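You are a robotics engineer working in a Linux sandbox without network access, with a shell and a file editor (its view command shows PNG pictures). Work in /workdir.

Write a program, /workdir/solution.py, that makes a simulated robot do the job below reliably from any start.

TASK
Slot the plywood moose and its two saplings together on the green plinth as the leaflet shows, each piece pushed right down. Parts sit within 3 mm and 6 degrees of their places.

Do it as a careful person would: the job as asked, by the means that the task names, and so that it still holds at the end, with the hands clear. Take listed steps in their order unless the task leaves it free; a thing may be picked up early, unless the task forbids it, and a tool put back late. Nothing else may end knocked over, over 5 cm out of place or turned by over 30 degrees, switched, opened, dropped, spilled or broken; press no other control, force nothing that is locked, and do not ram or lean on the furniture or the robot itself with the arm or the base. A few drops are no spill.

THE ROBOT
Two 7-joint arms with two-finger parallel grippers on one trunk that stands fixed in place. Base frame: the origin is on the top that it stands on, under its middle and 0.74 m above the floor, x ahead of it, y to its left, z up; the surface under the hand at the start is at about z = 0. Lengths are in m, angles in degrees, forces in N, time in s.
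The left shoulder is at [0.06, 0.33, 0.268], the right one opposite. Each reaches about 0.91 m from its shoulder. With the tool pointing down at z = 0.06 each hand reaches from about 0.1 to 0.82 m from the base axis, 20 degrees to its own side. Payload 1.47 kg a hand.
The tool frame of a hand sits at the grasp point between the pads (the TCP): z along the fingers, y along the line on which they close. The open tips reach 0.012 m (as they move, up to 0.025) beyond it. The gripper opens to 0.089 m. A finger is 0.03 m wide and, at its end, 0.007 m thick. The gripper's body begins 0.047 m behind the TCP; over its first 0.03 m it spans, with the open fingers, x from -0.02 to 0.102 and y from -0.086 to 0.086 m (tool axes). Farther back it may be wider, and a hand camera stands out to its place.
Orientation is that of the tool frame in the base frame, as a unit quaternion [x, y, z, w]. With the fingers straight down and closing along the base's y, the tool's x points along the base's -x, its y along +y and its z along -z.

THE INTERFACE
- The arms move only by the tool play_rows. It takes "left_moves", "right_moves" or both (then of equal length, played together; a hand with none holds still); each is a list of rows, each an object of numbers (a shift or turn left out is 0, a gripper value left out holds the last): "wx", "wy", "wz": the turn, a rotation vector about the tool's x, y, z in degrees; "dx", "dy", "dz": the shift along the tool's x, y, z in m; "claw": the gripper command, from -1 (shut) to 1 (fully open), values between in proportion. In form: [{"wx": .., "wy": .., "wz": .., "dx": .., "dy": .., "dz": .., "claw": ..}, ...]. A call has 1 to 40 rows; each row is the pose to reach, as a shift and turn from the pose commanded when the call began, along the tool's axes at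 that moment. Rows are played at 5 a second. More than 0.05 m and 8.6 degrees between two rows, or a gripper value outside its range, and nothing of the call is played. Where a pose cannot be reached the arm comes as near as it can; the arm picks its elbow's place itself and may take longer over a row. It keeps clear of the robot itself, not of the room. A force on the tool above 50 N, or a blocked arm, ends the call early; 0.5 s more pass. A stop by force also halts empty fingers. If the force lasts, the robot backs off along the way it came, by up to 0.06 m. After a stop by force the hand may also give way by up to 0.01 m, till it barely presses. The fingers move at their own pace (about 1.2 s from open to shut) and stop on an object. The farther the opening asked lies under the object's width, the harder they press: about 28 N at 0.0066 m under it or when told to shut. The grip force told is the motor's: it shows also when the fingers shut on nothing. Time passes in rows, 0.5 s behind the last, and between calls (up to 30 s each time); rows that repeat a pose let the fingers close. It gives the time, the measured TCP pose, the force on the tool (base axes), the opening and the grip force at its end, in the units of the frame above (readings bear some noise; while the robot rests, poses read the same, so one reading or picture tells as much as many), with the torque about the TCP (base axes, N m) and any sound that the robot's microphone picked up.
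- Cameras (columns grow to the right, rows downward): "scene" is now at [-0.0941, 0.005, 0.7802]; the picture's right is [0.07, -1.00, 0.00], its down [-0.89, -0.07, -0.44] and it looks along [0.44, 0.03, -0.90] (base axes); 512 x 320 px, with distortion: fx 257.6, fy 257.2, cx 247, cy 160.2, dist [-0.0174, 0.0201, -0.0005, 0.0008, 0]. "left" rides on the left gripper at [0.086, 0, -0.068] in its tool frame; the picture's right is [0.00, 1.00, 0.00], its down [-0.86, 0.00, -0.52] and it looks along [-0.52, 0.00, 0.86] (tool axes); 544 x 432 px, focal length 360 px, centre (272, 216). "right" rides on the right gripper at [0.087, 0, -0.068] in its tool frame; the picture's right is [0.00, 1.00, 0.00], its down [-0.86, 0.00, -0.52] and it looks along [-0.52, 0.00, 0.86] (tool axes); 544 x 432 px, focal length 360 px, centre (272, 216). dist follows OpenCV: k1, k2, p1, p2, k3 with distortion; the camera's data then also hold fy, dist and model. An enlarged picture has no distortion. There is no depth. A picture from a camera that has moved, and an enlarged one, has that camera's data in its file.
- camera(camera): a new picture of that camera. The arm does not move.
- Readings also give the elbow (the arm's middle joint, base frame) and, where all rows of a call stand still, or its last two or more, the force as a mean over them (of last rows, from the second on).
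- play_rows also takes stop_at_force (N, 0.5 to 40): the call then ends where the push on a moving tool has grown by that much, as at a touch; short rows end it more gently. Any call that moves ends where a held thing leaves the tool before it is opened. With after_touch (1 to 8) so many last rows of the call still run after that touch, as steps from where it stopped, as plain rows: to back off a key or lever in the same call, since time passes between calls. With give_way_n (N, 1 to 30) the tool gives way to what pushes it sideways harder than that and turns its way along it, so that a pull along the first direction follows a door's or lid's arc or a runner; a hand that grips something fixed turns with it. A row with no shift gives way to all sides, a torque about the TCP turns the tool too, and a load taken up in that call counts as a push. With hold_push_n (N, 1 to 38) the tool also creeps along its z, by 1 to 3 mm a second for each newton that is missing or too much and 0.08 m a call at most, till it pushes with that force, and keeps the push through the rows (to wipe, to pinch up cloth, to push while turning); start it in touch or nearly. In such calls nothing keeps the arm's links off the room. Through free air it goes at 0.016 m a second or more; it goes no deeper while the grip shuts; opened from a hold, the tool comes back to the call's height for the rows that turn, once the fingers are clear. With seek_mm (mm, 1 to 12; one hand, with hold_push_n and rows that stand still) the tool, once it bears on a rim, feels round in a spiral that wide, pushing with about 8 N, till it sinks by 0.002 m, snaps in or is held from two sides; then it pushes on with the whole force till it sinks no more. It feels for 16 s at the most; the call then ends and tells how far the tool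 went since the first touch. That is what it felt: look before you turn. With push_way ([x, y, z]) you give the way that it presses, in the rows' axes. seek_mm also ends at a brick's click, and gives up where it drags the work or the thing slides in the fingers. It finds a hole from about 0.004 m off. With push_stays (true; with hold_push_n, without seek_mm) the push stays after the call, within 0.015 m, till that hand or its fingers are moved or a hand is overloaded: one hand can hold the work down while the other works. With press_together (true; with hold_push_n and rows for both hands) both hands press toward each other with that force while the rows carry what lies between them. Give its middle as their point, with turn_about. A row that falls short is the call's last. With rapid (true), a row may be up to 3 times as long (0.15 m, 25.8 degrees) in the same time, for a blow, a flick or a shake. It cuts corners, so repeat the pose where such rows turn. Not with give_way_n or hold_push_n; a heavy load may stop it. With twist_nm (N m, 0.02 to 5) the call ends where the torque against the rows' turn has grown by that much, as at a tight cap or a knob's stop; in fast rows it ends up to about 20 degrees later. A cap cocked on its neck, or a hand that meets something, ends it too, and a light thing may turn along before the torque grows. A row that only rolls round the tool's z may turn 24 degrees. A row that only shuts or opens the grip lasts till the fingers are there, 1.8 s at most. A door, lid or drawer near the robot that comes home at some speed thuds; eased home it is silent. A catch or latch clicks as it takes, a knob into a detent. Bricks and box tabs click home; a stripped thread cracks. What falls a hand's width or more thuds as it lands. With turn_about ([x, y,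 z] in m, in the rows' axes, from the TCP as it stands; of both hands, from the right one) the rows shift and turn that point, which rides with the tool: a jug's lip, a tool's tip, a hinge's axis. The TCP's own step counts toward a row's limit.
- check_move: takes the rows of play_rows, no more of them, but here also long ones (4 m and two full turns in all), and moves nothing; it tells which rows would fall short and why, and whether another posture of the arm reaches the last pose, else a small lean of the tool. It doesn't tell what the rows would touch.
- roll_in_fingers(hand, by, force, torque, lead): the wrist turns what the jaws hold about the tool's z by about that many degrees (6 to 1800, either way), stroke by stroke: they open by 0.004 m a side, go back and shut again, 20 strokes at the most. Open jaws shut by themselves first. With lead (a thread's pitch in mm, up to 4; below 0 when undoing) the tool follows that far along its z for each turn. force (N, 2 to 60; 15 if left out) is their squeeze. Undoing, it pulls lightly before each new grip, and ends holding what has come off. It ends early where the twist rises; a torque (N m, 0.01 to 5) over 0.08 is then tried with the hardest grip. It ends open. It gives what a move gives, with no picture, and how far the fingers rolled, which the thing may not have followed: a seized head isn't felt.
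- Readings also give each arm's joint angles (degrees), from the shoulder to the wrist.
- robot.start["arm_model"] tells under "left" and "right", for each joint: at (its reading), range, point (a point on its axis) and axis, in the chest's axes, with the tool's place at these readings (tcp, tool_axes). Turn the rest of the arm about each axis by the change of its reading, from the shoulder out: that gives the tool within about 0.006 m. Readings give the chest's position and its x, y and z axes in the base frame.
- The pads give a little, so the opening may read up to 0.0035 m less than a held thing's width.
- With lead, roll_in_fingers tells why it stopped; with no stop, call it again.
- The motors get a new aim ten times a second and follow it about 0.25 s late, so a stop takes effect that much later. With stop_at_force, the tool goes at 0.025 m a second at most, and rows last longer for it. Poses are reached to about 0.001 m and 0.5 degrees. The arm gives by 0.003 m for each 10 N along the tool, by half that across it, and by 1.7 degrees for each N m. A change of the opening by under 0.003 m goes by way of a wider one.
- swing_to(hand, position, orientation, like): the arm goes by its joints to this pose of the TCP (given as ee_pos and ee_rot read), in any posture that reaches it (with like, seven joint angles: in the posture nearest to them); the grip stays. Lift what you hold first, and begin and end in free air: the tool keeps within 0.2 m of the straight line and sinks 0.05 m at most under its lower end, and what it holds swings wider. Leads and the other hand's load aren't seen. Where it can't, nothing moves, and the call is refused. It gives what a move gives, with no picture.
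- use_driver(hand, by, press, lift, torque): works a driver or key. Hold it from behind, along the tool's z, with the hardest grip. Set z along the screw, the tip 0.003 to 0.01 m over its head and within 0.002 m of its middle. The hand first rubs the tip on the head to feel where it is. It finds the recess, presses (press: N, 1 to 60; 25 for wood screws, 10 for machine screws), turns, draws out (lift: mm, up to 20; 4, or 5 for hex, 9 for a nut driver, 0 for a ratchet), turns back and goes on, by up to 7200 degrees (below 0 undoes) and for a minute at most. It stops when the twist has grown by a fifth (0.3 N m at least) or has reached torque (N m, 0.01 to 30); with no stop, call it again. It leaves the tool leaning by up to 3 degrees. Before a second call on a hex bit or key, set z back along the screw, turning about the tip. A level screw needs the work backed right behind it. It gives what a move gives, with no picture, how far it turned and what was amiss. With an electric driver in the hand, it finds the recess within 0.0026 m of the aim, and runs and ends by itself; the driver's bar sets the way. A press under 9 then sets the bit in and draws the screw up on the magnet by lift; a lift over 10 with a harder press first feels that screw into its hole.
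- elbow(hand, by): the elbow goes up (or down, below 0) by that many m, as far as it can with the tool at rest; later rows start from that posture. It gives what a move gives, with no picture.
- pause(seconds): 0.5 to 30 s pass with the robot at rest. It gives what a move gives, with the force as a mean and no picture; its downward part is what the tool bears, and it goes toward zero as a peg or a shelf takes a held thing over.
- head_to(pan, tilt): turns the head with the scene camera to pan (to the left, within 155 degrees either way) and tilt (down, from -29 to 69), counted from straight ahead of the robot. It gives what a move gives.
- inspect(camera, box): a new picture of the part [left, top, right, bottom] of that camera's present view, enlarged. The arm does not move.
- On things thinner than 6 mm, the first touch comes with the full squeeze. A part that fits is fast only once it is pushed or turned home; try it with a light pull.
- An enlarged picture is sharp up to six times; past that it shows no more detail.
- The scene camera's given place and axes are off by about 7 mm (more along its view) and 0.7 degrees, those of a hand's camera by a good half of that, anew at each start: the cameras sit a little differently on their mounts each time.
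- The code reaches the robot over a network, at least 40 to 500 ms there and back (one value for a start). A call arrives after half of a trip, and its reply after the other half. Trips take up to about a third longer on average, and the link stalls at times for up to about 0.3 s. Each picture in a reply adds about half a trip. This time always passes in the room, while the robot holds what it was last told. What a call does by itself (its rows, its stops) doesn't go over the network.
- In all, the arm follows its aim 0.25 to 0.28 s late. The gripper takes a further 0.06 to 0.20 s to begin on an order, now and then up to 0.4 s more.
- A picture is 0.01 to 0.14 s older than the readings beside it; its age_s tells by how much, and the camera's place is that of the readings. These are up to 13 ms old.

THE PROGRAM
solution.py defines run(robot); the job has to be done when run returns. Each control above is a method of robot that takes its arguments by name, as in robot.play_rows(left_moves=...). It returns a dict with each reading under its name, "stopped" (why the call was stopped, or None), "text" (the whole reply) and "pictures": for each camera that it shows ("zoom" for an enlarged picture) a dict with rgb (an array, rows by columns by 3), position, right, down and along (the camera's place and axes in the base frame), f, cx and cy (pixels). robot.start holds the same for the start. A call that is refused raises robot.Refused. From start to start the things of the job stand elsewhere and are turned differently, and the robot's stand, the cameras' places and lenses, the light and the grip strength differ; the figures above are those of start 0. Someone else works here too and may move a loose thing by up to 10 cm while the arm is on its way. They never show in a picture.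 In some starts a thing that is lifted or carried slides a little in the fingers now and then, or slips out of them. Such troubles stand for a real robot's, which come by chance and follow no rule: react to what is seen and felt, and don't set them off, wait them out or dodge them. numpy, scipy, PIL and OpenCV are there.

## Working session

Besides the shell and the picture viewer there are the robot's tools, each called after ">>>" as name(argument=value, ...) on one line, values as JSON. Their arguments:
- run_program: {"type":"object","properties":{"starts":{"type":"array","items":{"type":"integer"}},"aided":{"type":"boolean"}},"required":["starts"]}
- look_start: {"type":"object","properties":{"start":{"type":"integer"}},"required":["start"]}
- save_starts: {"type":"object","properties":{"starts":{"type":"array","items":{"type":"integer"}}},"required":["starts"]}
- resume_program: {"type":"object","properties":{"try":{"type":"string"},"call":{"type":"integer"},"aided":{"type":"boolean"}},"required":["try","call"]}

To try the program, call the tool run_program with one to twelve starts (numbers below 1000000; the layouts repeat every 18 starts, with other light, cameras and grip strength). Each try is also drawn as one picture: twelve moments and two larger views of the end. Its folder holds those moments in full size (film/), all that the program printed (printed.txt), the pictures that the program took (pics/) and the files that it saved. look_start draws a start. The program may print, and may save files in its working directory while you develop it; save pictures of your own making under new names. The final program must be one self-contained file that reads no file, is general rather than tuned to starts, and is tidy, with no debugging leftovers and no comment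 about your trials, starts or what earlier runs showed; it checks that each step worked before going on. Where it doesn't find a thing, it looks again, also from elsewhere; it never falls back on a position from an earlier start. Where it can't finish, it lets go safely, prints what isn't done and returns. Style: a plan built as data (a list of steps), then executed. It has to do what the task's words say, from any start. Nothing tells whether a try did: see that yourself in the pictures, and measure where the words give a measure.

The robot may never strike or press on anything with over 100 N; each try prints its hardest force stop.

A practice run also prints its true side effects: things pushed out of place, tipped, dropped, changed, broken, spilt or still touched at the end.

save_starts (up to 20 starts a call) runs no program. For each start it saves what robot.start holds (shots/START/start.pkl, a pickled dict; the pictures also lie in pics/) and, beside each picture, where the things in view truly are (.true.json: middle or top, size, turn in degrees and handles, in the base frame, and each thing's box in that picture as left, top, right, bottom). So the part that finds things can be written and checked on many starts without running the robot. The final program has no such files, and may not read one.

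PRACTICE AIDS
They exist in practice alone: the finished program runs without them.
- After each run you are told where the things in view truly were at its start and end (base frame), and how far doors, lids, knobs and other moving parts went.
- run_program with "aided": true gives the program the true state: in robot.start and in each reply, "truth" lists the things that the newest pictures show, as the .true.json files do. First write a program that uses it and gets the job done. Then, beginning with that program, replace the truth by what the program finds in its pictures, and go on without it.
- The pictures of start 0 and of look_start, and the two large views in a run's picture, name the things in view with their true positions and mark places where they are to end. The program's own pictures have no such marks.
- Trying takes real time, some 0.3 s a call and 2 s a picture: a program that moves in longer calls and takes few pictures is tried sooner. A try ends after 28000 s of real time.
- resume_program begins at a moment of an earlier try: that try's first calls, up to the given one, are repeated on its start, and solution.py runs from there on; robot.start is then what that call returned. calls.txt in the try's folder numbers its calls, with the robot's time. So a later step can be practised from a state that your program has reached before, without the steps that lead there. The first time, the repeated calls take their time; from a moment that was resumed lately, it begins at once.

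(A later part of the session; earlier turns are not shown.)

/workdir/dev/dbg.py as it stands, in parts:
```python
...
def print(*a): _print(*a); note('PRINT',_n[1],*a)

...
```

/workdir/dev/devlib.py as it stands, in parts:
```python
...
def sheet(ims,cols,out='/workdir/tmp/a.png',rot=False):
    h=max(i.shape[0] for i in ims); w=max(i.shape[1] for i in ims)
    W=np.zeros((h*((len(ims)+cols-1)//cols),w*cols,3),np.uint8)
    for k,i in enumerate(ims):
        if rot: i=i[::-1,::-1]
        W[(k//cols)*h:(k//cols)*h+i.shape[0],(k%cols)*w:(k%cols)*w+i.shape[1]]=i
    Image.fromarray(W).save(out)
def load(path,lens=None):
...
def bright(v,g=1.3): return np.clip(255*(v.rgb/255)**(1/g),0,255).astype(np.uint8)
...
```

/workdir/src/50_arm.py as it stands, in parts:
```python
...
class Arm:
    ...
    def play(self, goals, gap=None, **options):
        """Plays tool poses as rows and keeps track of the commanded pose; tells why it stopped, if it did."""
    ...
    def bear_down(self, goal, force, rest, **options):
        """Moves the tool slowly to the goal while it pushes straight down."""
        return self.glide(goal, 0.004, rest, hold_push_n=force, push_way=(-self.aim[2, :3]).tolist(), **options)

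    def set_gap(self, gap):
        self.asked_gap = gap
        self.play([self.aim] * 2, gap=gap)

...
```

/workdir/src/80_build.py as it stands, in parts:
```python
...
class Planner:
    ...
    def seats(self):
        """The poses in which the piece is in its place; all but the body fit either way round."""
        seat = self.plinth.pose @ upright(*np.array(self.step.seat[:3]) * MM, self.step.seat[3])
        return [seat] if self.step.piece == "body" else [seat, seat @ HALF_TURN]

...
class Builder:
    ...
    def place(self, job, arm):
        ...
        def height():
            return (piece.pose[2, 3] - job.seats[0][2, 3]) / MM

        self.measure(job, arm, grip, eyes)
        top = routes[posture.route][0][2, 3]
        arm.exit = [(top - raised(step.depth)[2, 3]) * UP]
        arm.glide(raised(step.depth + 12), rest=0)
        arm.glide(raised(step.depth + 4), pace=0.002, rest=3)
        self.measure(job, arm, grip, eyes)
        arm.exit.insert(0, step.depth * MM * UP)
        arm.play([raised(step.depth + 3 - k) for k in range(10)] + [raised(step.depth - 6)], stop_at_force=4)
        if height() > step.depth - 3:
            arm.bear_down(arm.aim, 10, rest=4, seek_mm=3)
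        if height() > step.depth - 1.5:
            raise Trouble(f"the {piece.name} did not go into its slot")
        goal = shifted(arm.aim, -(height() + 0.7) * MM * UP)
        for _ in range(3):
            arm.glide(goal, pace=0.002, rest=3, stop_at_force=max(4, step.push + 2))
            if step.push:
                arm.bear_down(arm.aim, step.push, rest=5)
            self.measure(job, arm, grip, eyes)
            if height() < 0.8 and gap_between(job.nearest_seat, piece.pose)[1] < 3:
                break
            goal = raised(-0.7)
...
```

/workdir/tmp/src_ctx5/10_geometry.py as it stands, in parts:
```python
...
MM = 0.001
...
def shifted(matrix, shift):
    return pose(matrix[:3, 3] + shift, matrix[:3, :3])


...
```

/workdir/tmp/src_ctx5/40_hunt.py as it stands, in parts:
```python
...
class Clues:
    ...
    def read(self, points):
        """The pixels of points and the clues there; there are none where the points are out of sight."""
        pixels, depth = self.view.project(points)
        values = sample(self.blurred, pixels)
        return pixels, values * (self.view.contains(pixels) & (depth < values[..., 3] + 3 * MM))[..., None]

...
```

```bash
cd /workdir; python3 - <<'E'
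def sub(f,a,b,n=1):
    s=open(f).read(); assert s.count(a)>=1,(f,a); assert n is None or s.count(a)==n,(f,a,s.count(a)); open(f,'w').write(s.replace(a,b))
sub('src/50_arm.py','''    def set_gap(self, gap):''','''    def feel_across(self, way):
        """Slides the tool a little to and fro with a light push, so that a held piece drops into the slot under it."""
        shifts = np.interp(np.arange(1, 41), (0, 10, 30, 40), (0, 3.5, -3.5, 0)) * MM
        self.play([shifted(self.aim, shift * way) for shift in shifts], hold_push_n=2.5, push_way=(-self.aim[2, :3]).tolist())

    def set_gap(self, gap):''')
sub('src/80_build.py','''        if height() > step.depth - 3:
            arm.bear_down(arm.aim, 10, rest=4, seek_mm=3)
''','''        if height() > step.depth - 3:
            arm.feel_across(job.seats[0][:3, 1])
        if height() > step.depth - 3:
            arm.bear_down(arm.aim, 10, rest=4, seek_mm=3)
''')
E
dev/mk.sh dev/dbg.py; OMP_NUM_THREADS=1 python3 dev/smoke.py 11 2>&1 | tail -3; python3 -c "
for s in (5074,7200,7301,7402,7503,7604,7705,7806): print(s,s%18,end=' | ')"
```

```text
All pieces are in place.
331 calls []
5074 16 | 7200 0 | 7301 11 | 7402 4 | 7503 15 | 7604 8 | 7705 1 | 7806 12 | 
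```

>>> run_program(starts=[7200,7301,7402,7503,7604,7705])

```text
start 7200: the program ran to its end; ended at 676 s after 419 calls; force stops 0; side effects: none; picture: runs/023_start7200/film.png
truly, at the start (base frame, m): oval plinth middle [0.202, 0.037, 0.011], turned 75.0 degrees; leg piece middle [0.238, 0.364, 0.064], turned -75.0 degrees; leg piece middle [0.267, 0.254, 0.064], turned -75.0 degrees; belly rib middle [0.246, 0.331, 0.046], turned -75.0 degrees; belly rib middle [0.276, 0.221, 0.046], turned -75.0 degrees; shoulder rib middle [0.256, 0.294, 0.055], turned -75.0 degrees; moose scarf middle [0.324, -0.193, 0.043], turned -68.0 degrees; antler piece middle [0.367, -0.299, 0.056], turned -68.0 degrees; moose muzzle middle [0.352, -0.264, 0.038], turned -68.0 degrees; fir sapling middle [0.309, -0.158, 0.044], turned -68.0 degrees; fir sapling middle [0.338, -0.228, 0.044], turned -68.0 degrees; moose body middle [0.396, 0.039, 0.055], turned -70.0 degrees; slotted holder middle [0.338, -0.228, 0.013], turned -68.0 degrees; leaflet middle [0.584, 0.017, 0.133], turned -92.0 degrees; narrow slotted holder middle [0.387, 0.064, 0.013], turned -70.0 degrees; slotted holder middle [0.256, 0.294, 0.013], turned -75.0 degrees
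truly, at the end (base frame, m): oval plinth middle [0.202, 0.035, 0.011], turned 75.0 degrees; leg piece middle [0.219, 0.097, 0.062], turned -104.0 degrees; leg piece middle [0.186, -0.027, 0.062], turned -105.0 degrees; belly rib middle [0.202, 0.035, 0.118], turned -104.0 degrees; belly rib middle [0.21, 0.066, 0.118], turned 76.0 degrees; shoulder rib middle [0.195, 0.004, 0.121], turned -104.0 degrees; moose scarf middle [0.179, -0.054, 0.141], turned 76.0 degrees; antler piece middle [0.171, -0.085, 0.176], turned -104.0 degrees; moose muzzle middle [0.163, -0.118, 0.144], turned -104.0 degrees; fir sapling middle [0.165, 0.061, 0.042], turned -15.0 degrees; fir sapling middle [0.239, 0.009, 0.042], turned -15.0 degrees; moose body middle [0.191, -0.01, 0.123], turned -105.0 degrees; slotted holder middle [0.337, -0.224, 0.013], turned -67.0 degrees; road deck middle [0.34, -0.465, 0.007], turned 2.0 degrees
belly rib: the belly rib did not go right down
All pieces are in place.

start 7301: the program ran to its end; ended at 3678 s after 1030 calls; force stops 0; side effects: none; picture: runs/023_start7301/film.png
truly, at the start (base frame, m): oval plinth middle [0.253, 0.182, 0.011], turned -92.0 degrees; leg piece middle [0.247, 0.554, 0.064], turned -76.0 degrees; leg piece middle [0.274, 0.443, 0.064], turned -76.0 degrees; belly rib middle [0.255, 0.521, 0.046], turned -76.0 degrees; belly rib middle [0.282, 0.41, 0.046], turned -76.0 degrees; shoulder rib middle [0.264, 0.484, 0.055], turned -76.0 degrees; moose scarf middle [0.18, -0.044, 0.043], turned -86.0 degrees; antler piece middle [0.186, -0.157, 0.056], turned -86.0 degrees; moose muzzle middle [0.184, -0.119, 0.038], turned -86.0 degrees; fir sapling middle [0.177, -0.006, 0.044],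 turned -86.0 degrees; fir sapling middle [0.182, -0.081, 0.044], turned -86.0 degrees; moose body middle [0.395, 0.103, 0.055], turned -100.0 degrees; narrow slotted holder middle [0.4, 0.129, 0.013], turned -100.0 degrees; slotted holder middle [0.264, 0.484, 0.013], turned -76.0 degrees; leaflet middle [0.589, 0.304, 0.133], turned -84.0 degrees; slotted holder middle [0.182, -0.081, 0.013], turned -86.0 degrees
truly, at the end (base frame, m): oval plinth middle [0.255, 0.181, 0.011], turned -92.0 degrees; leg piece middle [0.247, 0.554, 0.064], turned -76.0 degrees; leg piece middle [0.257, 0.245, 0.062], turned -92.0 degrees; belly rib middle [0.255, 0.521, 0.046], turned -76.0 degrees; belly rib middle [0.282, 0.41, 0.046], turned -76.0 degrees; shoulder rib middle [0.264, 0.484, 0.055], turned -76.0 degrees; moose scarf middle [0.18, -0.044, 0.043], turned -87.0 degrees; antler piece middle [0.186, -0.157, 0.056], turned -87.0 degrees; moose muzzle middle [0.184, -0.12, 0.038], turned -87.0 degrees; fir sapling middle [0.297, 0.164, 0.042], turned -2.0 degrees; fir sapling middle [0.212, 0.199, 0.042], turned 178.0 degrees; moose body middle [0.395, 0.103, 0.055], turned -100.0 degrees; slotted holder middle [0.182, -0.082, 0.013], turned -87.0 degrees; road deck middle [0.34, -0.315, 0.007], turned 2.0 degrees; bridge pier middle [0.265, -0.4, 0.023], turned -84.0 degrees
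leg: the leg was not found
leg: the leg was not found
leg: the leg was not found
leg: no hand can take the leg
Stopped: the leg could not be put in its place.
Not in place: leg, body, belly rib, belly rib, shoulder rib, scarf, muzzle, antlers.

start 7402: the program ran to its end; ended at 759 s after 413 calls; force stops 0; side effects: none; picture: runs/023_start7402/film.png
truly, at the start (base frame, m): oval plinth middle [0.147, -0.115, 0.011], turned 85.0 degrees; leg piece middle [0.289, 0.189, 0.064], turned -79.0 degrees; leg piece middle [0.31, 0.077, 0.064], turned -79.0 degrees; belly rib middle [0.295, 0.156, 0.046], turned -79.0 degrees; belly rib middle [0.317, 0.044, 0.046], turned -79.0 degrees; shoulder rib middle [0.302, 0.119, 0.055], turned -79.0 degrees; moose scarf middle [0.337, -0.352, 0.043], turned -102.0 degrees; antler piece middle [0.314, -0.464, 0.056], turned -102.0 degrees; moose muzzle middle [0.321, -0.427, 0.038], turned -102.0 degrees; fir sapling middle [0.344, -0.315, 0.044], turned -102.0 degrees; fir sapling middle [0.329, -0.389, 0.044], turned -102.0 degrees; moose body middle [0.342, -0.134, 0.055], turned -106.0 degrees; leaflet middle [0.541, -0.193, 0.133], turned -85.0 degrees; narrow slotted holder middle [0.349, -0.109, 0.013], turned -106.0 degrees; slotted holder middle [0.329, -0.389, 0.013], turned -102.0 degrees; slotted holder middle [0.302, 0.119, 0.013], turned -79.0 degrees
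truly, at the end (base frame, m): oval plinth middle [0.149, -0.115, 0.011], turned 85.0 degrees; leg piece middle [0.143, -0.179, 0.062], turned -95.0 degrees; leg piece middle [0.155, -0.051, 0.062], turned -95.0 degrees; belly rib middle [0.149, -0.115, 0.118], turned -95.0 degrees; belly rib middle [0.146, -0.147, 0.118], turned -95.0 degrees; shoulder rib middle [0.152, -0.083, 0.121], turned -95.0 degrees; moose scarf middle [0.158, -0.023, 0.141], turned -95.0 degrees; antler piece middle [0.16, 0.008, 0.176], turned -95.0 degrees; moose muzzle middle [0.164, 0.042, 0.144], turned -95.0 degrees; fir sapling middle [0.19, -0.135, 0.042], turned 174.0 degrees; fir sapling middle [0.107, -0.095, 0.042], turned -5.0 degrees; moose body middle [0.153, -0.069, 0.123], turned 85.0 degrees; road deck middle [0.29, -0.615, 0.007], turned 2.0 degrees; bridge pier middle [0.215, -0.7, 0.023], turned -84.0 degrees
belly rib: the belly rib did not go right down
All pieces are in place.

start 7503: the program ran to its end; ended at 637 s after 378 calls; force stops 0; side effects: none; picture: runs/023_start7503/film.png
truly, at the start (base frame, m): oval plinth middle [0.21, -0.065, 0.011], turned -104.0 degrees; leg piece middle [0.295, 0.3, 0.064], turned -103.0 degrees; leg piece middle [0.27, 0.189, 0.064], turned -103.0 degrees; belly rib middle [0.288, 0.267, 0.046], turned -103.0 degrees; belly rib middle [0.262, 0.156, 0.046], turned -103.0 degrees; shoulder rib middle [0.279, 0.23, 0.055], turned -103.0 degrees; moose scarf middle [0.319, -0.293, 0.043], turned -89.0 degrees; antler piece middle [0.32, -0.407, 0.056], turned -89.0 degrees; moose muzzle middle [0.32, -0.369, 0.038], turned -89.0 degrees; fir sapling middle [0.319, -0.255, 0.044], turned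 -89.0 degrees; fir sapling middle [0.319, -0.331, 0.044], turned -89.0 degrees; moose body middle [0.371, -0.04, 0.055], turned -87.0 degrees; leaflet middle [0.527, -0.105, 0.133], turned -92.0 degrees; narrow slotted holder middle [0.37, -0.013, 0.013], turned -87.0 degrees; slotted holder middle [0.319, -0.331, 0.013], turned -89.0 degrees; slotted holder middle [0.279, 0.23, 0.013], turned -103.0 degrees
truly, at the end (base frame, m): oval plinth middle [0.209, -0.066, 0.011], turned -104.0 degrees; leg piece middle [0.224, -0.004, 0.062], turned -104.0 degrees; leg piece middle [0.194, -0.128, 0.062], turned -104.0 degrees; belly rib middle [0.209, -0.066, 0.118], turned -103.0 degrees; belly rib middle [0.217, -0.035, 0.118], turned -104.0 degrees; shoulder rib middle [0.202, -0.098, 0.121], turned -104.0 degrees; moose scarf middle [0.188, -0.156, 0.141], turned -104.0 degrees; antler piece middle [0.18, -0.187, 0.176], turned -104.0 degrees; moose muzzle middle [0.172, -0.22, 0.144], turned -103.0 degrees; fir sapling middle [0.171, -0.04, 0.042], turned -14.0 degrees; fir sapling middle [0.247, -0.092, 0.042], turned -14.0 degrees; moose body middle [0.198, -0.112, 0.123], turned -104.0 degrees; slotted holder middle [0.279, 0.23, 0.013], turned -103.0 degrees; slotted holder middle [0.319, -0.331, 0.013], turned -89.0 degrees; road deck middle [0.29, -0.565, 0.007], turned 2.0 degrees
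All pieces are in place.

start 7604: the program ran to its end; ended at 800 s after 412 calls; force stops 0; side effects: none; picture: runs/023_start7604/film.png
truly, at the start (base frame, m): oval plinth middle [0.29, 0.011, 0.011], turned -94.0 degrees; leg piece middle [0.317, 0.329, 0.064], turned -82.0 degrees; leg piece middle [0.333, 0.216, 0.064], turned -82.0 degrees; belly rib middle [0.322, 0.295, 0.046], turned -82.0 degrees; belly rib middle [0.338, 0.182, 0.046], turned -82.0 degrees; shoulder rib middle [0.327, 0.257, 0.055], turned -82.0 degrees; moose scarf middle [0.277, -0.249, 0.043], turned -94.0 degrees; antler piece middle [0.27, -0.363, 0.056], turned -94.0 degrees; moose muzzle middle [0.272, -0.325, 0.038], turned -94.0 degrees; fir sapling middle [0.279, -0.211, 0.044], turned -94.0 degrees; fir sapling middle [0.275, -0.287, 0.044], turned -94.0 degrees; moose body middle [0.421, 0.059, 0.055], turned -90.0 degrees; slotted holder middle [0.275, -0.287, 0.013], turned -94.0 degrees; narrow slotted holder middle [0.421, 0.085, 0.013], turned -90.0 degrees; leaflet middle [0.581, 0.029, 0.133], turned -94.0 degrees; slotted holder middle [0.327, 0.257, 0.013], turned -82.0 degrees
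truly, at the end (base frame, m): oval plinth middle [0.29, 0.01, 0.011], turned -94.0 degrees; leg piece middle [0.295, 0.074, 0.062], turned -94.0 degrees; leg piece middle [0.286, -0.054, 0.062], turned -94.0 degrees; belly rib middle [0.29, 0.01, 0.118], turned -94.0 degrees; belly rib middle [0.292, 0.042, 0.118], turned -94.0 degrees; shoulder rib middle [0.288, -0.022, 0.121], turned -94.0 degrees; moose scarf middle [0.284, -0.081, 0.141], turned -94.0 degrees; antler piece middle [0.282, -0.113, 0.176], turned -94.0 degrees; moose muzzle middle [0.279, -0.147, 0.144], turned -94.0 degrees; fir sapling middle [0.248, 0.03, 0.042], turned -4.0 degrees; fir sapling middle [0.332, -0.008, 0.042], turned -4.0 degrees; moose body middle [0.287, -0.036, 0.123], turned -94.0 degrees; slotted holder middle [0.327, 0.258, 0.013], turned -82.0 degrees
shoulder rib: the shoulder rib did not go right down
All pieces are in place.

start 7705: the program ran to its end; ended at 685 s after 377 calls; force stops 0; side effects: none; picture: runs/023_start7705/film.png
truly, at the start (base frame, m): oval plinth middle [0.267, 0.065, 0.011], turned 88.0 degrees; leg piece middle [0.197, 0.415, 0.064], turned -71.0 degrees; leg piece middle [0.233, 0.307, 0.064], turned -71.0 degrees; belly rib middle [0.208, 0.383, 0.046], turned -71.0 degrees; belly rib middle [0.244, 0.275, 0.046], turned -71.0 degrees; shoulder rib middle [0.22, 0.347, 0.055], turned -71.0 degrees; moose scarf middle [0.381, -0.147, 0.043], turned -83.0 degrees; antler piece middle [0.394, -0.26, 0.056], turned -83.0 degrees; moose muzzle middle [0.39, -0.222, 0.038], turned -83.0 degrees; fir sapling middle [0.377, -0.109, 0.044], turned -83.0 degrees; fir sapling middle [0.386, -0.185, 0.044],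 turned -83.0 degrees; moose body middle [0.402, 0.169, 0.055], turned -108.0 degrees; slotted holder middle [0.386, -0.185, 0.013], turned -83.0 degrees; leaflet middle [0.61, 0.031, 0.133], turned -88.0 degrees; narrow slotted holder middle [0.41, 0.194, 0.013], turned -108.0 degrees; slotted holder middle [0.22, 0.347, 0.013], turned -71.0 degrees
truly, at the end (base frame, m): oval plinth middle [0.266, 0.065, 0.011], turned 88.0 degrees; leg piece middle [0.268, 0.129, 0.062], turned -91.0 degrees; leg piece middle [0.264, 0.001, 0.062], turned -92.0 degrees; belly rib middle [0.266, 0.065, 0.118], turned -92.0 degrees; belly rib middle [0.267, 0.097, 0.118], turned -92.0 degrees; shoulder rib middle [0.265, 0.033, 0.121], turned -91.0 degrees; moose scarf middle [0.263, -0.027, 0.141], turned -92.0 degrees; antler piece middle [0.263, -0.059, 0.176], turned -92.0 degrees; moose muzzle middle [0.261, -0.093, 0.144], turned -92.0 degrees; fir sapling middle [0.223, 0.083, 0.042], turned -2.0 degrees; fir sapling middle [0.308, 0.048, 0.042], turned -2.0 degrees; moose body middle [0.265, 0.018, 0.123], turned -92.0 degrees; slotted holder middle [0.22, 0.347, 0.013], turned -71.0 degrees
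All pieces are in place.
```

```bash
cd /workdir; grep -v ELBOW runs/023_start7301/log.txt | sed -n '1,200p' | grep -v ' swing ' | grep -vE "measured|^     \[|grasp|shut to|gap |CHECK" | cut -c1-170 | awk 'NR<=28 || NR>62' | head -90
```

```text
  [6] fit plinth 1 v [1] 0.47 [253.6 165.4  -0.   -0.    0.   87.5]
  calibrate True [(array([-0.9, -0.2, -1.1,  0.2, -0.1, -0.1]), array([-0.025, -0.07 , -0.124], dtype=float32)), (array([-4.7, -2. , -9.5, -0.4, -0. ,  0.3]), array([-0.0
  [31] fit rack 1 v [1] 0.42 [-0.1  1.5  0.   0.  -0.  -0.5]
  [37] fit rack 1 v [11, 12] 0.42 [-1.6  0.2  0.  -0.   0.  -0.4]
  identify [('antlers', 0.66), ('muzzle', 0.38), ('sapling', 0.62), ('scarf', 0.75), ('sapling', 0.64)]
  [37] fit holder 1 v [1] 0.53 [-0.7  0.1 -0.   0.   0.   1.7]
  [43] fit holder 1 v [13, 14] 0.22 [ 0.1  0.1 -0.   0.   0.  -1. ]
  identify []
  [43] fit holder 1 v [13, 14] 0.22 [-0.9  1.4 -0.  -0.  -0.   0.8]
  identify []
  [43] fit holder 1 v [13, 14] 0.00 (0.13)
  [43] fit holder 1 v [1] 0.33 [1.  1.3 0.  0.  0.  0.5]
  [49] fit holder 1 v [15, 16] 0.23 [ 0.6  0.5 -0.  -0.   0.   0.3]
  identify [('body', 0.67)]
  [49] fit rack 1 v [2] 0.42 [ 1.6  0.3  0.  -0.  -0.  -0.8]
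  [49] fit rack 1 v [2] 0.29 [-0.2  0.7  0.  -0.  -0.  -0.7]
  [49] fit rack 1 v [2] 0.23 [ 0.8  0.6  0.  -0.  -0.  -0.7]
  [57] fit rack 1 v [18] 0.46 [ 1.   0.4  0.   0.  -0.  -0.7]
  [57] fit rack 1 v [18] 0.33 [ 1.8  0.1  0.   0.  -0.  -0.7]
  [57] fit rack 1 v [18] 0.28 [ 0.   0.6  0.   0.   0.  -0.7]
  [59] RAISED swing_to swing_to was refused: it found no way there; nothing moved
  [61] RAISED swing_to swing_to was refused: it found no way there; nothing moved
  [62] RAISED swing_to swing_to was refused: it found no way there; nothing moved
  [64] RAISED swing_to swing_to was refused: it found no way there; nothing moved
  [65] RAISED swing_to swing_to was refused: it found no way there; nothing moved
  [66] RAISED swing_to swing_to was refused: it found no way there; nothing moved
  [67] RAISED swing_to swing_to was refused: it found no way there; nothing moved
  [67] fit rack 1 v [18] 0.00 (0.15)
  [137] fit plinth 1 v [33, 34] 0.83 [ 0.2  0.1 -0.   0.   0.   0. ]
  [137] fit sapling 1 v [33, 34] 0.85 [ 0.2  0.3 -0.3  0.  -0.  -0.1]
  [143] fit plinth 1 v [35, 36] 0.91 [-0.2 -1.4  0.1  0.  -0.  -0. ]
  [143] fit sapling 1 v [35, 36] 0.83 [-0.5 -0.3  0.6  0.1  0.   0.1]
  [148] fit plinth 2 v [37, 38] 0.73 [ 0.1  0.3 -0.2 -0.1 -0.   0. ]
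  [148] fit sapling 1 v [37, 38] 0.64 [ 0.3  0.2 -0.1  0.2 -0.   0.1]
FETCH sapling [148] t=246
  [151] fit rack 5 v [39] 0.64 [ 0.1 -0.3  0.  -0.   0.   0. ]
  [151] fit sapling 1 v [39] 0.78 [ 0.   0.4  0.   0.4  0.1 -0.3]
  [153] fit rack 5 v [40] 0.55 [-0.3  0.3  0.2  0.   0.   0. ]
  [153] fit sapling 1 v [40] 0.73 [-0.1  0.1 -0.   0.2 -0.1 -0. ]
PLACE sapling [157] t=267
  [163] fit plinth 2 v [41, 42] 0.73 [-0.3  0.   0.1  0.   0.1  0.3]
  [163] fit sapling 1 v [41, 42] 0.79 [-0.6 -0.1 -2.1 -0.   0.4  0. ]
  [167] fit plinth 2 v [43, 44] 0.92 [-0.1 -0.2  0.   0.  -0.  -0.2]
  [167] fit sapling 1 v [43, 44] 0.94 [-0.   0.1 -0.2  0.1 -0.  -0. ]
  [173] fit plinth 2 v [45, 46] 0.97 [-0.  -0.5 -0.2  0.  -0.   0.3]
  [173] fit sapling 1 v [45, 46] 0.90 [ 0.2 -0.2  0.2 -0.1 -0.2  0. ]
  [178] fit plinth 3 v [47, 48] 0.66 [ 0.  -0.1 -0.  -0.1  0.  -0. ]
  [178] fit sapling 1 v [47, 48] 0.83 [-0.2 -0.8 -0.1 -0.6 -0.   0.4]
FIND leg 178
  [190] fit leg 1 v [49, 50, 51, 52] 0.15 [ 611.4  147.9   33.8   51.5   42.4 -137.8]
  [190] fit leg 1 v [49, 50, 51, 52] 0.00 (0.15)
  [190] fit leg 1 v [49, 50, 51, 52] 0.00 (0.15)
  [190] fit leg 1 v [49, 50, 51, 52] 0.37 [ 546.6  110.     9.8  -25.4   13.5 -139.9]
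  [190] fit leg 1 v [49, 50, 51, 52] 0.36 [ 0.6 -0.  -0.3 -0.  -1.6  0. ]
  [190] fit leg 1 v [49, 50, 51, 52] 0.48 [ 1.4 -0.   3.2 -0.1 -6.6  0. ]
  [205] fit leg 1 v [54, 55, 56, 57] 0.33 [335.6 410.   34.6 -71.2  83.   94.3]
  [205] fit leg 1 v [54, 55, 56, 57] 0.34 [ 1.  -0.   0.7 -0.  -1.5  0. ]
  [208] fit leg 1 v [54, 55, 56, 57] 0.32 [312.  505.9  33.3  86.6 -43.8  61.6]
  [208] fit leg 1 v [54, 55, 56, 57] 0.32 [ 0.2  0.  -0.1  0.  -0.  -0.1]
  [214] fit leg 1 v [59, 60] 0.39 [340.  413.   27.8 -65.   90.  101.2]
  [214] fit leg 1 v [59, 60] 0.39 [-0.3  0.   0.3  0.   0.2  0. ]
  [228] fit leg 1 v [61, 62, 63, 64] 0.17 [  61.2  -30.9   77.7 -100.2  -77.7   -7.2]
  [228] fit leg 1 v [61, 62, 63, 64] 0.00 (0.17)
  [228] fit leg 1 v [61, 62, 63, 64] 0.00 (0.17)
  [228] fit leg 1 v [61, 62, 63, 64] 0.21 [  9.1   7.    3.3 -24.9  30.3 -87.8]
  [228] fit leg 1 v [61, 62, 63, 64] 0.00 (0.21)
  [228] fit leg 1 v [61, 62, 63, 64] 0.00 (0.21)
  [234] fit leg 1 v [65, 66] 0.37 [271.9 449.1  14.6   9.8   0.5  17.5]
  [234] fit leg 1 v [65, 66] 0.36 [ 0.1 -0.1  1.9  0.5 -0.3 -0.5]
  [234] fit leg 1 v [65, 66] 0.54 [ 0.9  2.8 -4.1 -2.1 -0.1 -3.2]
  [234] fit leg 1 v [65, 66] 0.47 [ 272.3  451.6   12.7   -0.7   13.4 -168.6]
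  [234] fit leg 1 v [65, 66] 0.44 [ 0.2  1.   0.9  1.1 -0.1  0.1]
```

```bash
cd /workdir; for r in 7200 7402 7604; do echo == $r; grep -v ' swing ' runs/023_start$r/log.txt | grep -v ELBOW | grep -B22 -A16 'right down' | grep -E 'measured|     \[|PRINT|PLACE|CHECK' | cut -c1-150; done
```

```text
== 7200
  measured 2 slide [-0.1 -0.2  0.7  0.2  0.1  0. ] seat [  0.7   0.1 112.4   0.2   0.1   0.3] F [ 0.4 -0.1  0.1]
  measured 2 slide [ 0.4 -0.2  1.1  0.2 -0.   0.1] seat [ 0.9  0.2 55.  -0.2 -0.1 -0. ] F [0.3 0.2 0.1]
     ['stop_at_force']  [ 0.7 -0.6 44.2 -0.2 -0.1 -0. ] [0.2 0.2 0. ]
     ['stop_at_force']  [ 0.8 -1.3  1.2 -0.3 -0.3 -0. ] [-0.1 -0.1  3.5]
     ['hold_push_n', 'push_way']  [ 1.  -1.2  1.1 -0.3 -0.3 -0. ] [-0.7 -0.4  5.3]
  measured 2 slide [ 0.4 -0.4  1.7  0.2  0.2  0. ] seat [ 0.7 -0.4  1.3 -0.2 -0.1  0. ] F [-0.7 -0.4  5.3]
     ['stop_at_force']  [ 0.9 -0.1  1.2  0.1  0.   0. ] [0.1 0.1 8.1]
     ['hold_push_n', 'push_way']  [0.6 0.4 1.3 0.2 0.1 0. ] [0.3 0.2 5.2]
  measured 2 slide [ 0.5 -0.5  1.7  0.2  0.1  0. ] seat [ 0.8 -0.1  1.6  0.2 -0.1 -0. ] F [0.3 0.2 5.2]
     ['stop_at_force']  [ 0.3 -1.5  1.5 -0.1 -0.1  0.1] [-0.7  0.1  9. ]
     ['hold_push_n', 'push_way']  [-0.1 -0.9  1.6  0.1 -0.1  0.1] [1.  0.2 4.8]
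  measured 2 slide [ 0.4 -0.6  1.8  0.3  0.1  0. ] seat [ 0.2 -0.5  1.7  0.2 -0.   0.3] F [1.  0.2 4.8]
PRINT 238 belly rib: the belly rib did not go right down
PLACE belly rib [240] t=391
  measured 2 slide [ 0.2  0.1 -1.   0.  -0.  -0. ] seat [  0.5  -1.1 111.4  -0.4  -0.   -0.2] F [ 0.  -0.2  0.3]
  measured 2 slide [ 0.2 -0.1 -0.6 -0.  -0.   0. ] seat [ 0.3  0.5 55.5  0.1 -0.2 -0. ] F [-0.9  0.3 -1. ]
     ['stop_at_force']  [ 1.  -0.6 43.9  0.1 -0.2 -0. ] [-0.9  0.6  0. ]
     ['stop_at_force']  [ 1.  -0.8  1.6 -0.  -0.2 -0. ] [-1.3  0.7  4.8]
     ['hold_push_n', 'push_way']  [ 1.3 -0.4  1.6 -0.1 -0.1 -0. ] [-1.5  0.1  4.3]
  measured 2 slide [ 0.3  0.  -0.5  0.  -0.2 -0.1] seat [ 0.7 -0.1  1.2  0.  -0.3 -0.1] F [-1.5  0.1  4.3]
     ['stop_at_force']  [ 0.6 -1.7  0.8 -0.1 -0.2 -0.2] [-0.4  0.7 10.1]
     ['hold_push_n', 'push_way']  [ 0.  -0.2  1.1 -0.  -0.  -0.2] [-0.5 -0.6  4.7]
== 7402
  measured 2 slide [-0.8 -0.1  1.1 -0.   0.1  0.1] seat [ -0.9   0.3 112.9   0.2   0.1   0.1] F [-0.5  0.1  0.3]
  measured 2 slide [-0.6 -0.2  1.6  0.   0.   0. ] seat [-0.   0.2 56.   0.3 -0.   0.1] F [-0.1  0.3  0.3]
     ['stop_at_force']  [-0.1  0.2 45.2  0.3 -0.   0.1] [-0.3 -1.  -0.3]
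     ['stop_at_force']  [ 0.1 -0.7  1.2  0.2  0.1  0.1] [0.6 0.6 3.9]
     ['hold_push_n', 'push_way']  [ 0.2 -1.   1.2 -0.   0.2  0.1] [ 1.1 -0.9  3.8]
  measured 2 slide [-0.7  0.1  1.8  0.  -0.   0. ] seat [-0.1 -0.2  0.9 -0.1  0.1 -0.1] F [ 1.1 -0.9  3.8]
     ['stop_at_force']  [-0.6 -0.5  0.7 -0.3  0.  -0.1] [-0.3 -1.   8.2]
     ['hold_push_n', 'push_way']  [-0.7  0.   0.8 -0.3  0.  -0.1] [0.2 0.  5.4]
  measured 2 slide [-0.8  0.2  1.5  0.   0.2 -0. ] seat [-0.3 -0.5  1.  -0.3  0.3  0.1] F [0.2 0.  5.4]
     ['stop_at_force']  [-0.3 -1.2  0.9 -0.3  0.3  0.2] [-1.2 -0.1 10. ]
     ['hold_push_n', 'push_way']  [ 0.2 -0.   1.1  0.2 -0.   0.2] [0.3 0.7 4.2]
  measured 2 slide [-0.8  0.1  1.6  0.1  0.1 -0. ] seat [ 0.1 -0.1  1.1  0.2 -0.1  0.2] F [0.3 0.7 4.2]
PRINT 261 belly rib: the belly rib did not go right down
PLACE belly rib [263] t=483
  measured 2 slide [ 0.1  0.1 -0.9  0.  -0.   0. ] seat [ -0.3  -0.5 111.1  -0.    0.1   0.2] F [ 0.7 -0.1 -0.4]
  measured 2 slide [ 0.3  0.1 -0.7  0.  -0.2  0. ] seat [-0.2  0.3 54.9  0.1 -0.1  0.1] F [-0.1 -0.1 -0.2]
     ['stop_at_force']  [ 0.4  0.  45.1  0.1 -0.1  0.1] [-0.7 -0.3 -0.2]
     ['stop_at_force']  [-0.1 -0.2  0.4  0.1 -0.1  0.1] [0.8 0.2 2.1]
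     ['hold_push_n', 'push_way']  [-0.2 -0.7  0.3 -0.1 -0.1  0.1] [-0.4  0.4  6.4]
  measured 2 slide [ 0.1  0.1 -0.3  0.  -0.   0. ] seat [-0.3 -0.6  0.8 -0.2  0.1  0.1] F [-0.4  0.4  6.4]
     ['stop_at_force']  [-0.2 -1.4  1.  -0.3  0.3  0.2] [0.1 0.4 8.2]
     ['hold_push_n', 'push_way']  [ 0.2 -0.4  0.9 -0.2  0.2  0.1] [0.3 0.1 5.1]
== 7604
  measured 2 slide [ 0.3  0.1 -0.3  0.1 -0.5 -0. ] seat [  0.3  -1.1 117.7   0.1  -0.5   0.1] F [ 0.  -0.2 -0.4]
  measured 2 slide [ 0.3  0.3 -0.5  0.2 -0.4 -0.1] seat [ 0.  -0.4 71.6 -0.   0.1  0. ] F [-0.4 -1.  -0.4]
     ['stop_at_force']  [ 0.5 -0.1 62.3 -0.   0.1  0. ] [ 0.2 -0.2 -0.6]
     ['stop_at_force']  [-0.1  0.3  0.1  0.1  0.1  0. ] [-0.6  0.3  3.8]
     ['hold_push_n', 'push_way']  [-0.2  1.5 -0.   0.1  0.1  0. ] [-0.7  0.2  6.1]
  measured 2 slide [ 0.6  0.5  0.4  0.3 -0.7  0.2] seat [-0.1  0.5  1.3  0.2 -0.2 -0. ] F [-0.7  0.2  6.1]
     ['stop_at_force']  [-0.2  1.   1.2  0.4  0.  -0. ] [-1.   1.7  8.3]
     ['hold_push_n', 'push_way']  [-0.   0.3  1.3  0.3 -0.1 -0. ] [-1.2  0.3  5.4]
  measured 2 slide [ 0.6  0.3  0.6  0.2 -0.7  0.2] seat [-0.2  0.6  1.1  0.2 -0.1  0.1] F [-1.2  0.3  5.4]
     ['stop_at_force']  [-0.4  0.2  1.1 -0.3  0.   0.1] [-1.7 -0.3  7. ]
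     ['hold_push_n', 'push_way']  [-0.4  0.   1.1 -0.2  0.1  0. ] [-1.1 -0.5  5.3]
  measured 2 slide [ 0.7  0.4  0.6  0.3 -0.7  0.2] seat [-0.3  0.4  0.9 -0.1  0.   0.1] F [-1.1 -0.5  5.3]
PRINT 293 shoulder rib: the shoulder rib did not go right down
PLACE shoulder rib [295] t=558
  measured 2 slide [-0.3  0.  -1.2  0.   0.3 -0.1] seat [  0.3   0.3 116.8  -0.2   0.3   0.2] F [-0.2  0.5  0.1]
  measured 2 slide [-0.3  0.1 -1.   0.   0.3 -0.1] seat [-0.5  0.1 72.2  0.1 -0.   0. ] F [-0.9  0.4 -1.1]
     ['stop_at_force']  [ 0.1  0.4 61.8  0.1 -0.   0. ] [0.2 0.9 0.6]
     ['stop_at_force']  [-0.1  0.4  0.4  0.1 -0.   0. ] [0.1 0.1 1.8]
     ['hold_push_n', 'push_way']  [-0.1  0.8  0.3  0.1  0.1  0. ] [0.3 0.1 4.7]
  measured 2 slide [-0.1  0.6 -0.4  0.3  0.1  0.1] seat [-0.   0.8  0.8  0.4 -0.2  0.2] F [0.3 0.1 4.7]
  CHECK shoulder rib [ 0.6  0.3  0.4 -0.  -0.6  0.1]
```

```bash
cd /workdir; grep -E 'fit (plinth|belly rib)' runs/023_start7200/log.txt | sed -n '38,60p' | cut -c1-100; cat > tmp/t5.py <<'E'
import sys; sys.path.insert(0,'/workdir/dev')
from devlib import *
vs=[load(f'runs/023_start7301/v{n:03d}.pkl') for n in (2,11,12,13,14,18)]
sheet([bright(v) for v in vs],3)
E
python3 tmp/t5.py; grep -n calibrate runs/023_start7{200,402,604}/log.txt | cut -c1-330
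```

```text
  [254] fit plinth 6 v [85, 86] 0.65 [ 0.2  0.7  0.5 -0.  -0.   0. ]
  [254] fit belly rib 1 v [85, 86] 0.88 [ 0.1  0.1  0.1  0.1 -0.2 -0.1]
  [258] fit plinth 6 v [87, 88] 0.67 [-0.3 -0.3 -0.1  0.1 -0.  -0.1]
  [258] fit belly rib 1 v [87, 88] 0.94 [-0.2  0.2 -0.4 -0.1  0.1  0.1]
  [263] fit plinth 7 v [89, 90] 0.59 [-0.5 -0.5 -0.5 -0.1  0.   0.2]
  [263] fit belly rib 1 v [89, 90] 0.90 [ 0.4  0.6 -0.   0.4 -0.1  0.8]
  [266] fit belly rib 1 v [91] 0.71 [ 0.1 -0.1  0.  -0.1  0.1  0. ]
  [268] fit belly rib 1 v [92] 0.65 [ 0.  -0.2  0.  -0.1  0.  -0. ]
  [277] fit plinth 7 v [93, 94] 0.66 [-0.8  0.3  0.   0.   0.  -0.1]
  [277] fit belly rib 1 v [93, 94] 0.82 [ 1.6 -0.8 -0.5  0.2 -0.1  0.2]
  [281] fit plinth 7 v [95, 96] 0.58 [ 0.  -0.1 -0.3  0.  -0.1 -0.2]
  [281] fit belly rib 1 v [95, 96] 0.94 [0.  0.1 0.2 0.1 0.4 0. ]
  [286] fit plinth 7 v [97, 98] 0.57 [-0.1 -0.  -0.1 -0.   0.1  0.1]
  [286] fit belly rib 1 v [97, 98] 0.42 [-0.5  0.7  0.7 -0.3 -0.4 -0.2]
  [290] fit plinth 7 v [99, 100] 0.67 [-0.  -0.1  0.5  0.  -0.1 -0. ]
  [290] fit belly rib 1 v [99, 100] 0.98 [ 0.5 -0.8 -0.7  0.2 -0.3  0.1]
  [295] fit plinth 8 v [101, 102] 0.57 [-0.3  0.1 -0.3  0.   0.1 -0. ]
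  [295] fit belly rib 1 v [101, 102] 0.84 [ 0.3 -0.5  0.4 -0.6  0.2  0.4]
  [309] fit plinth 8 v [105, 106] 0.69 [ 0.2  0.1  0.2 -0.  -0.   0.1]
  [313] fit plinth 8 v [107, 108] 0.68 [ 0.1  0.   0.2  0.  -0.   0. ]
  [318] fit plinth 8 v [109, 110] 0.69 [ 0.3  0.1 -0.3  0.   0.1  0. ]
  [323] fit plinth 9 v [111, 112] 0.65 [-0.3 -0.3  0.1 -0.1 -0.1  0. ]
  [338] fit plinth 9 v [115, 116] 0.69 [ 1.3 -0.5 -0.3  0.1 -0.   0. ]
runs/023_start7200/log.txt:13:  calibrate True [(array([-1.3,  0.8,  2.4,  0.2,  0.3, -0.3]), array([-0.099, -0.015,  0.054], dtype=float32)), (array([-3.7,  0.3,  3.1, -0.2, -0. , -0.3]), array([-0.079, -0.007, -0.103], dtype=float32))] [ 0.201  0.037 -0.   ] 75.07810811162584
runs/023_start7402/log.txt:16:  calibrate True [(array([-5.9, -5.5,  3.3, -0.5,  0.6,  0.1]), array([-0.033, -0.057, -0.23 ], dtype=float32)), (array([-1.4,  1.1, -6.3, -0.2,  0.3,  0.1]), array([-0.132, -0.045, -0.14 ], dtype=float32))] [ 0.147 -0.115 -0.   ] 84.65420671662568
runs/023_start7604/log.txt:13:  calibrate True [(array([-0.9, -2.4,  5.5,  0.1,  0.4,  0.6]), array([-0.135,  0.   , -0.036], dtype=float32)), (array([ 4.7,  4.6,  4.5, -0.4,  0.2,  0.1]), array([-0.081, -0.047, -0.283], dtype=float32))] [0.29  0.011 0.   ] 85.69555953392789
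```

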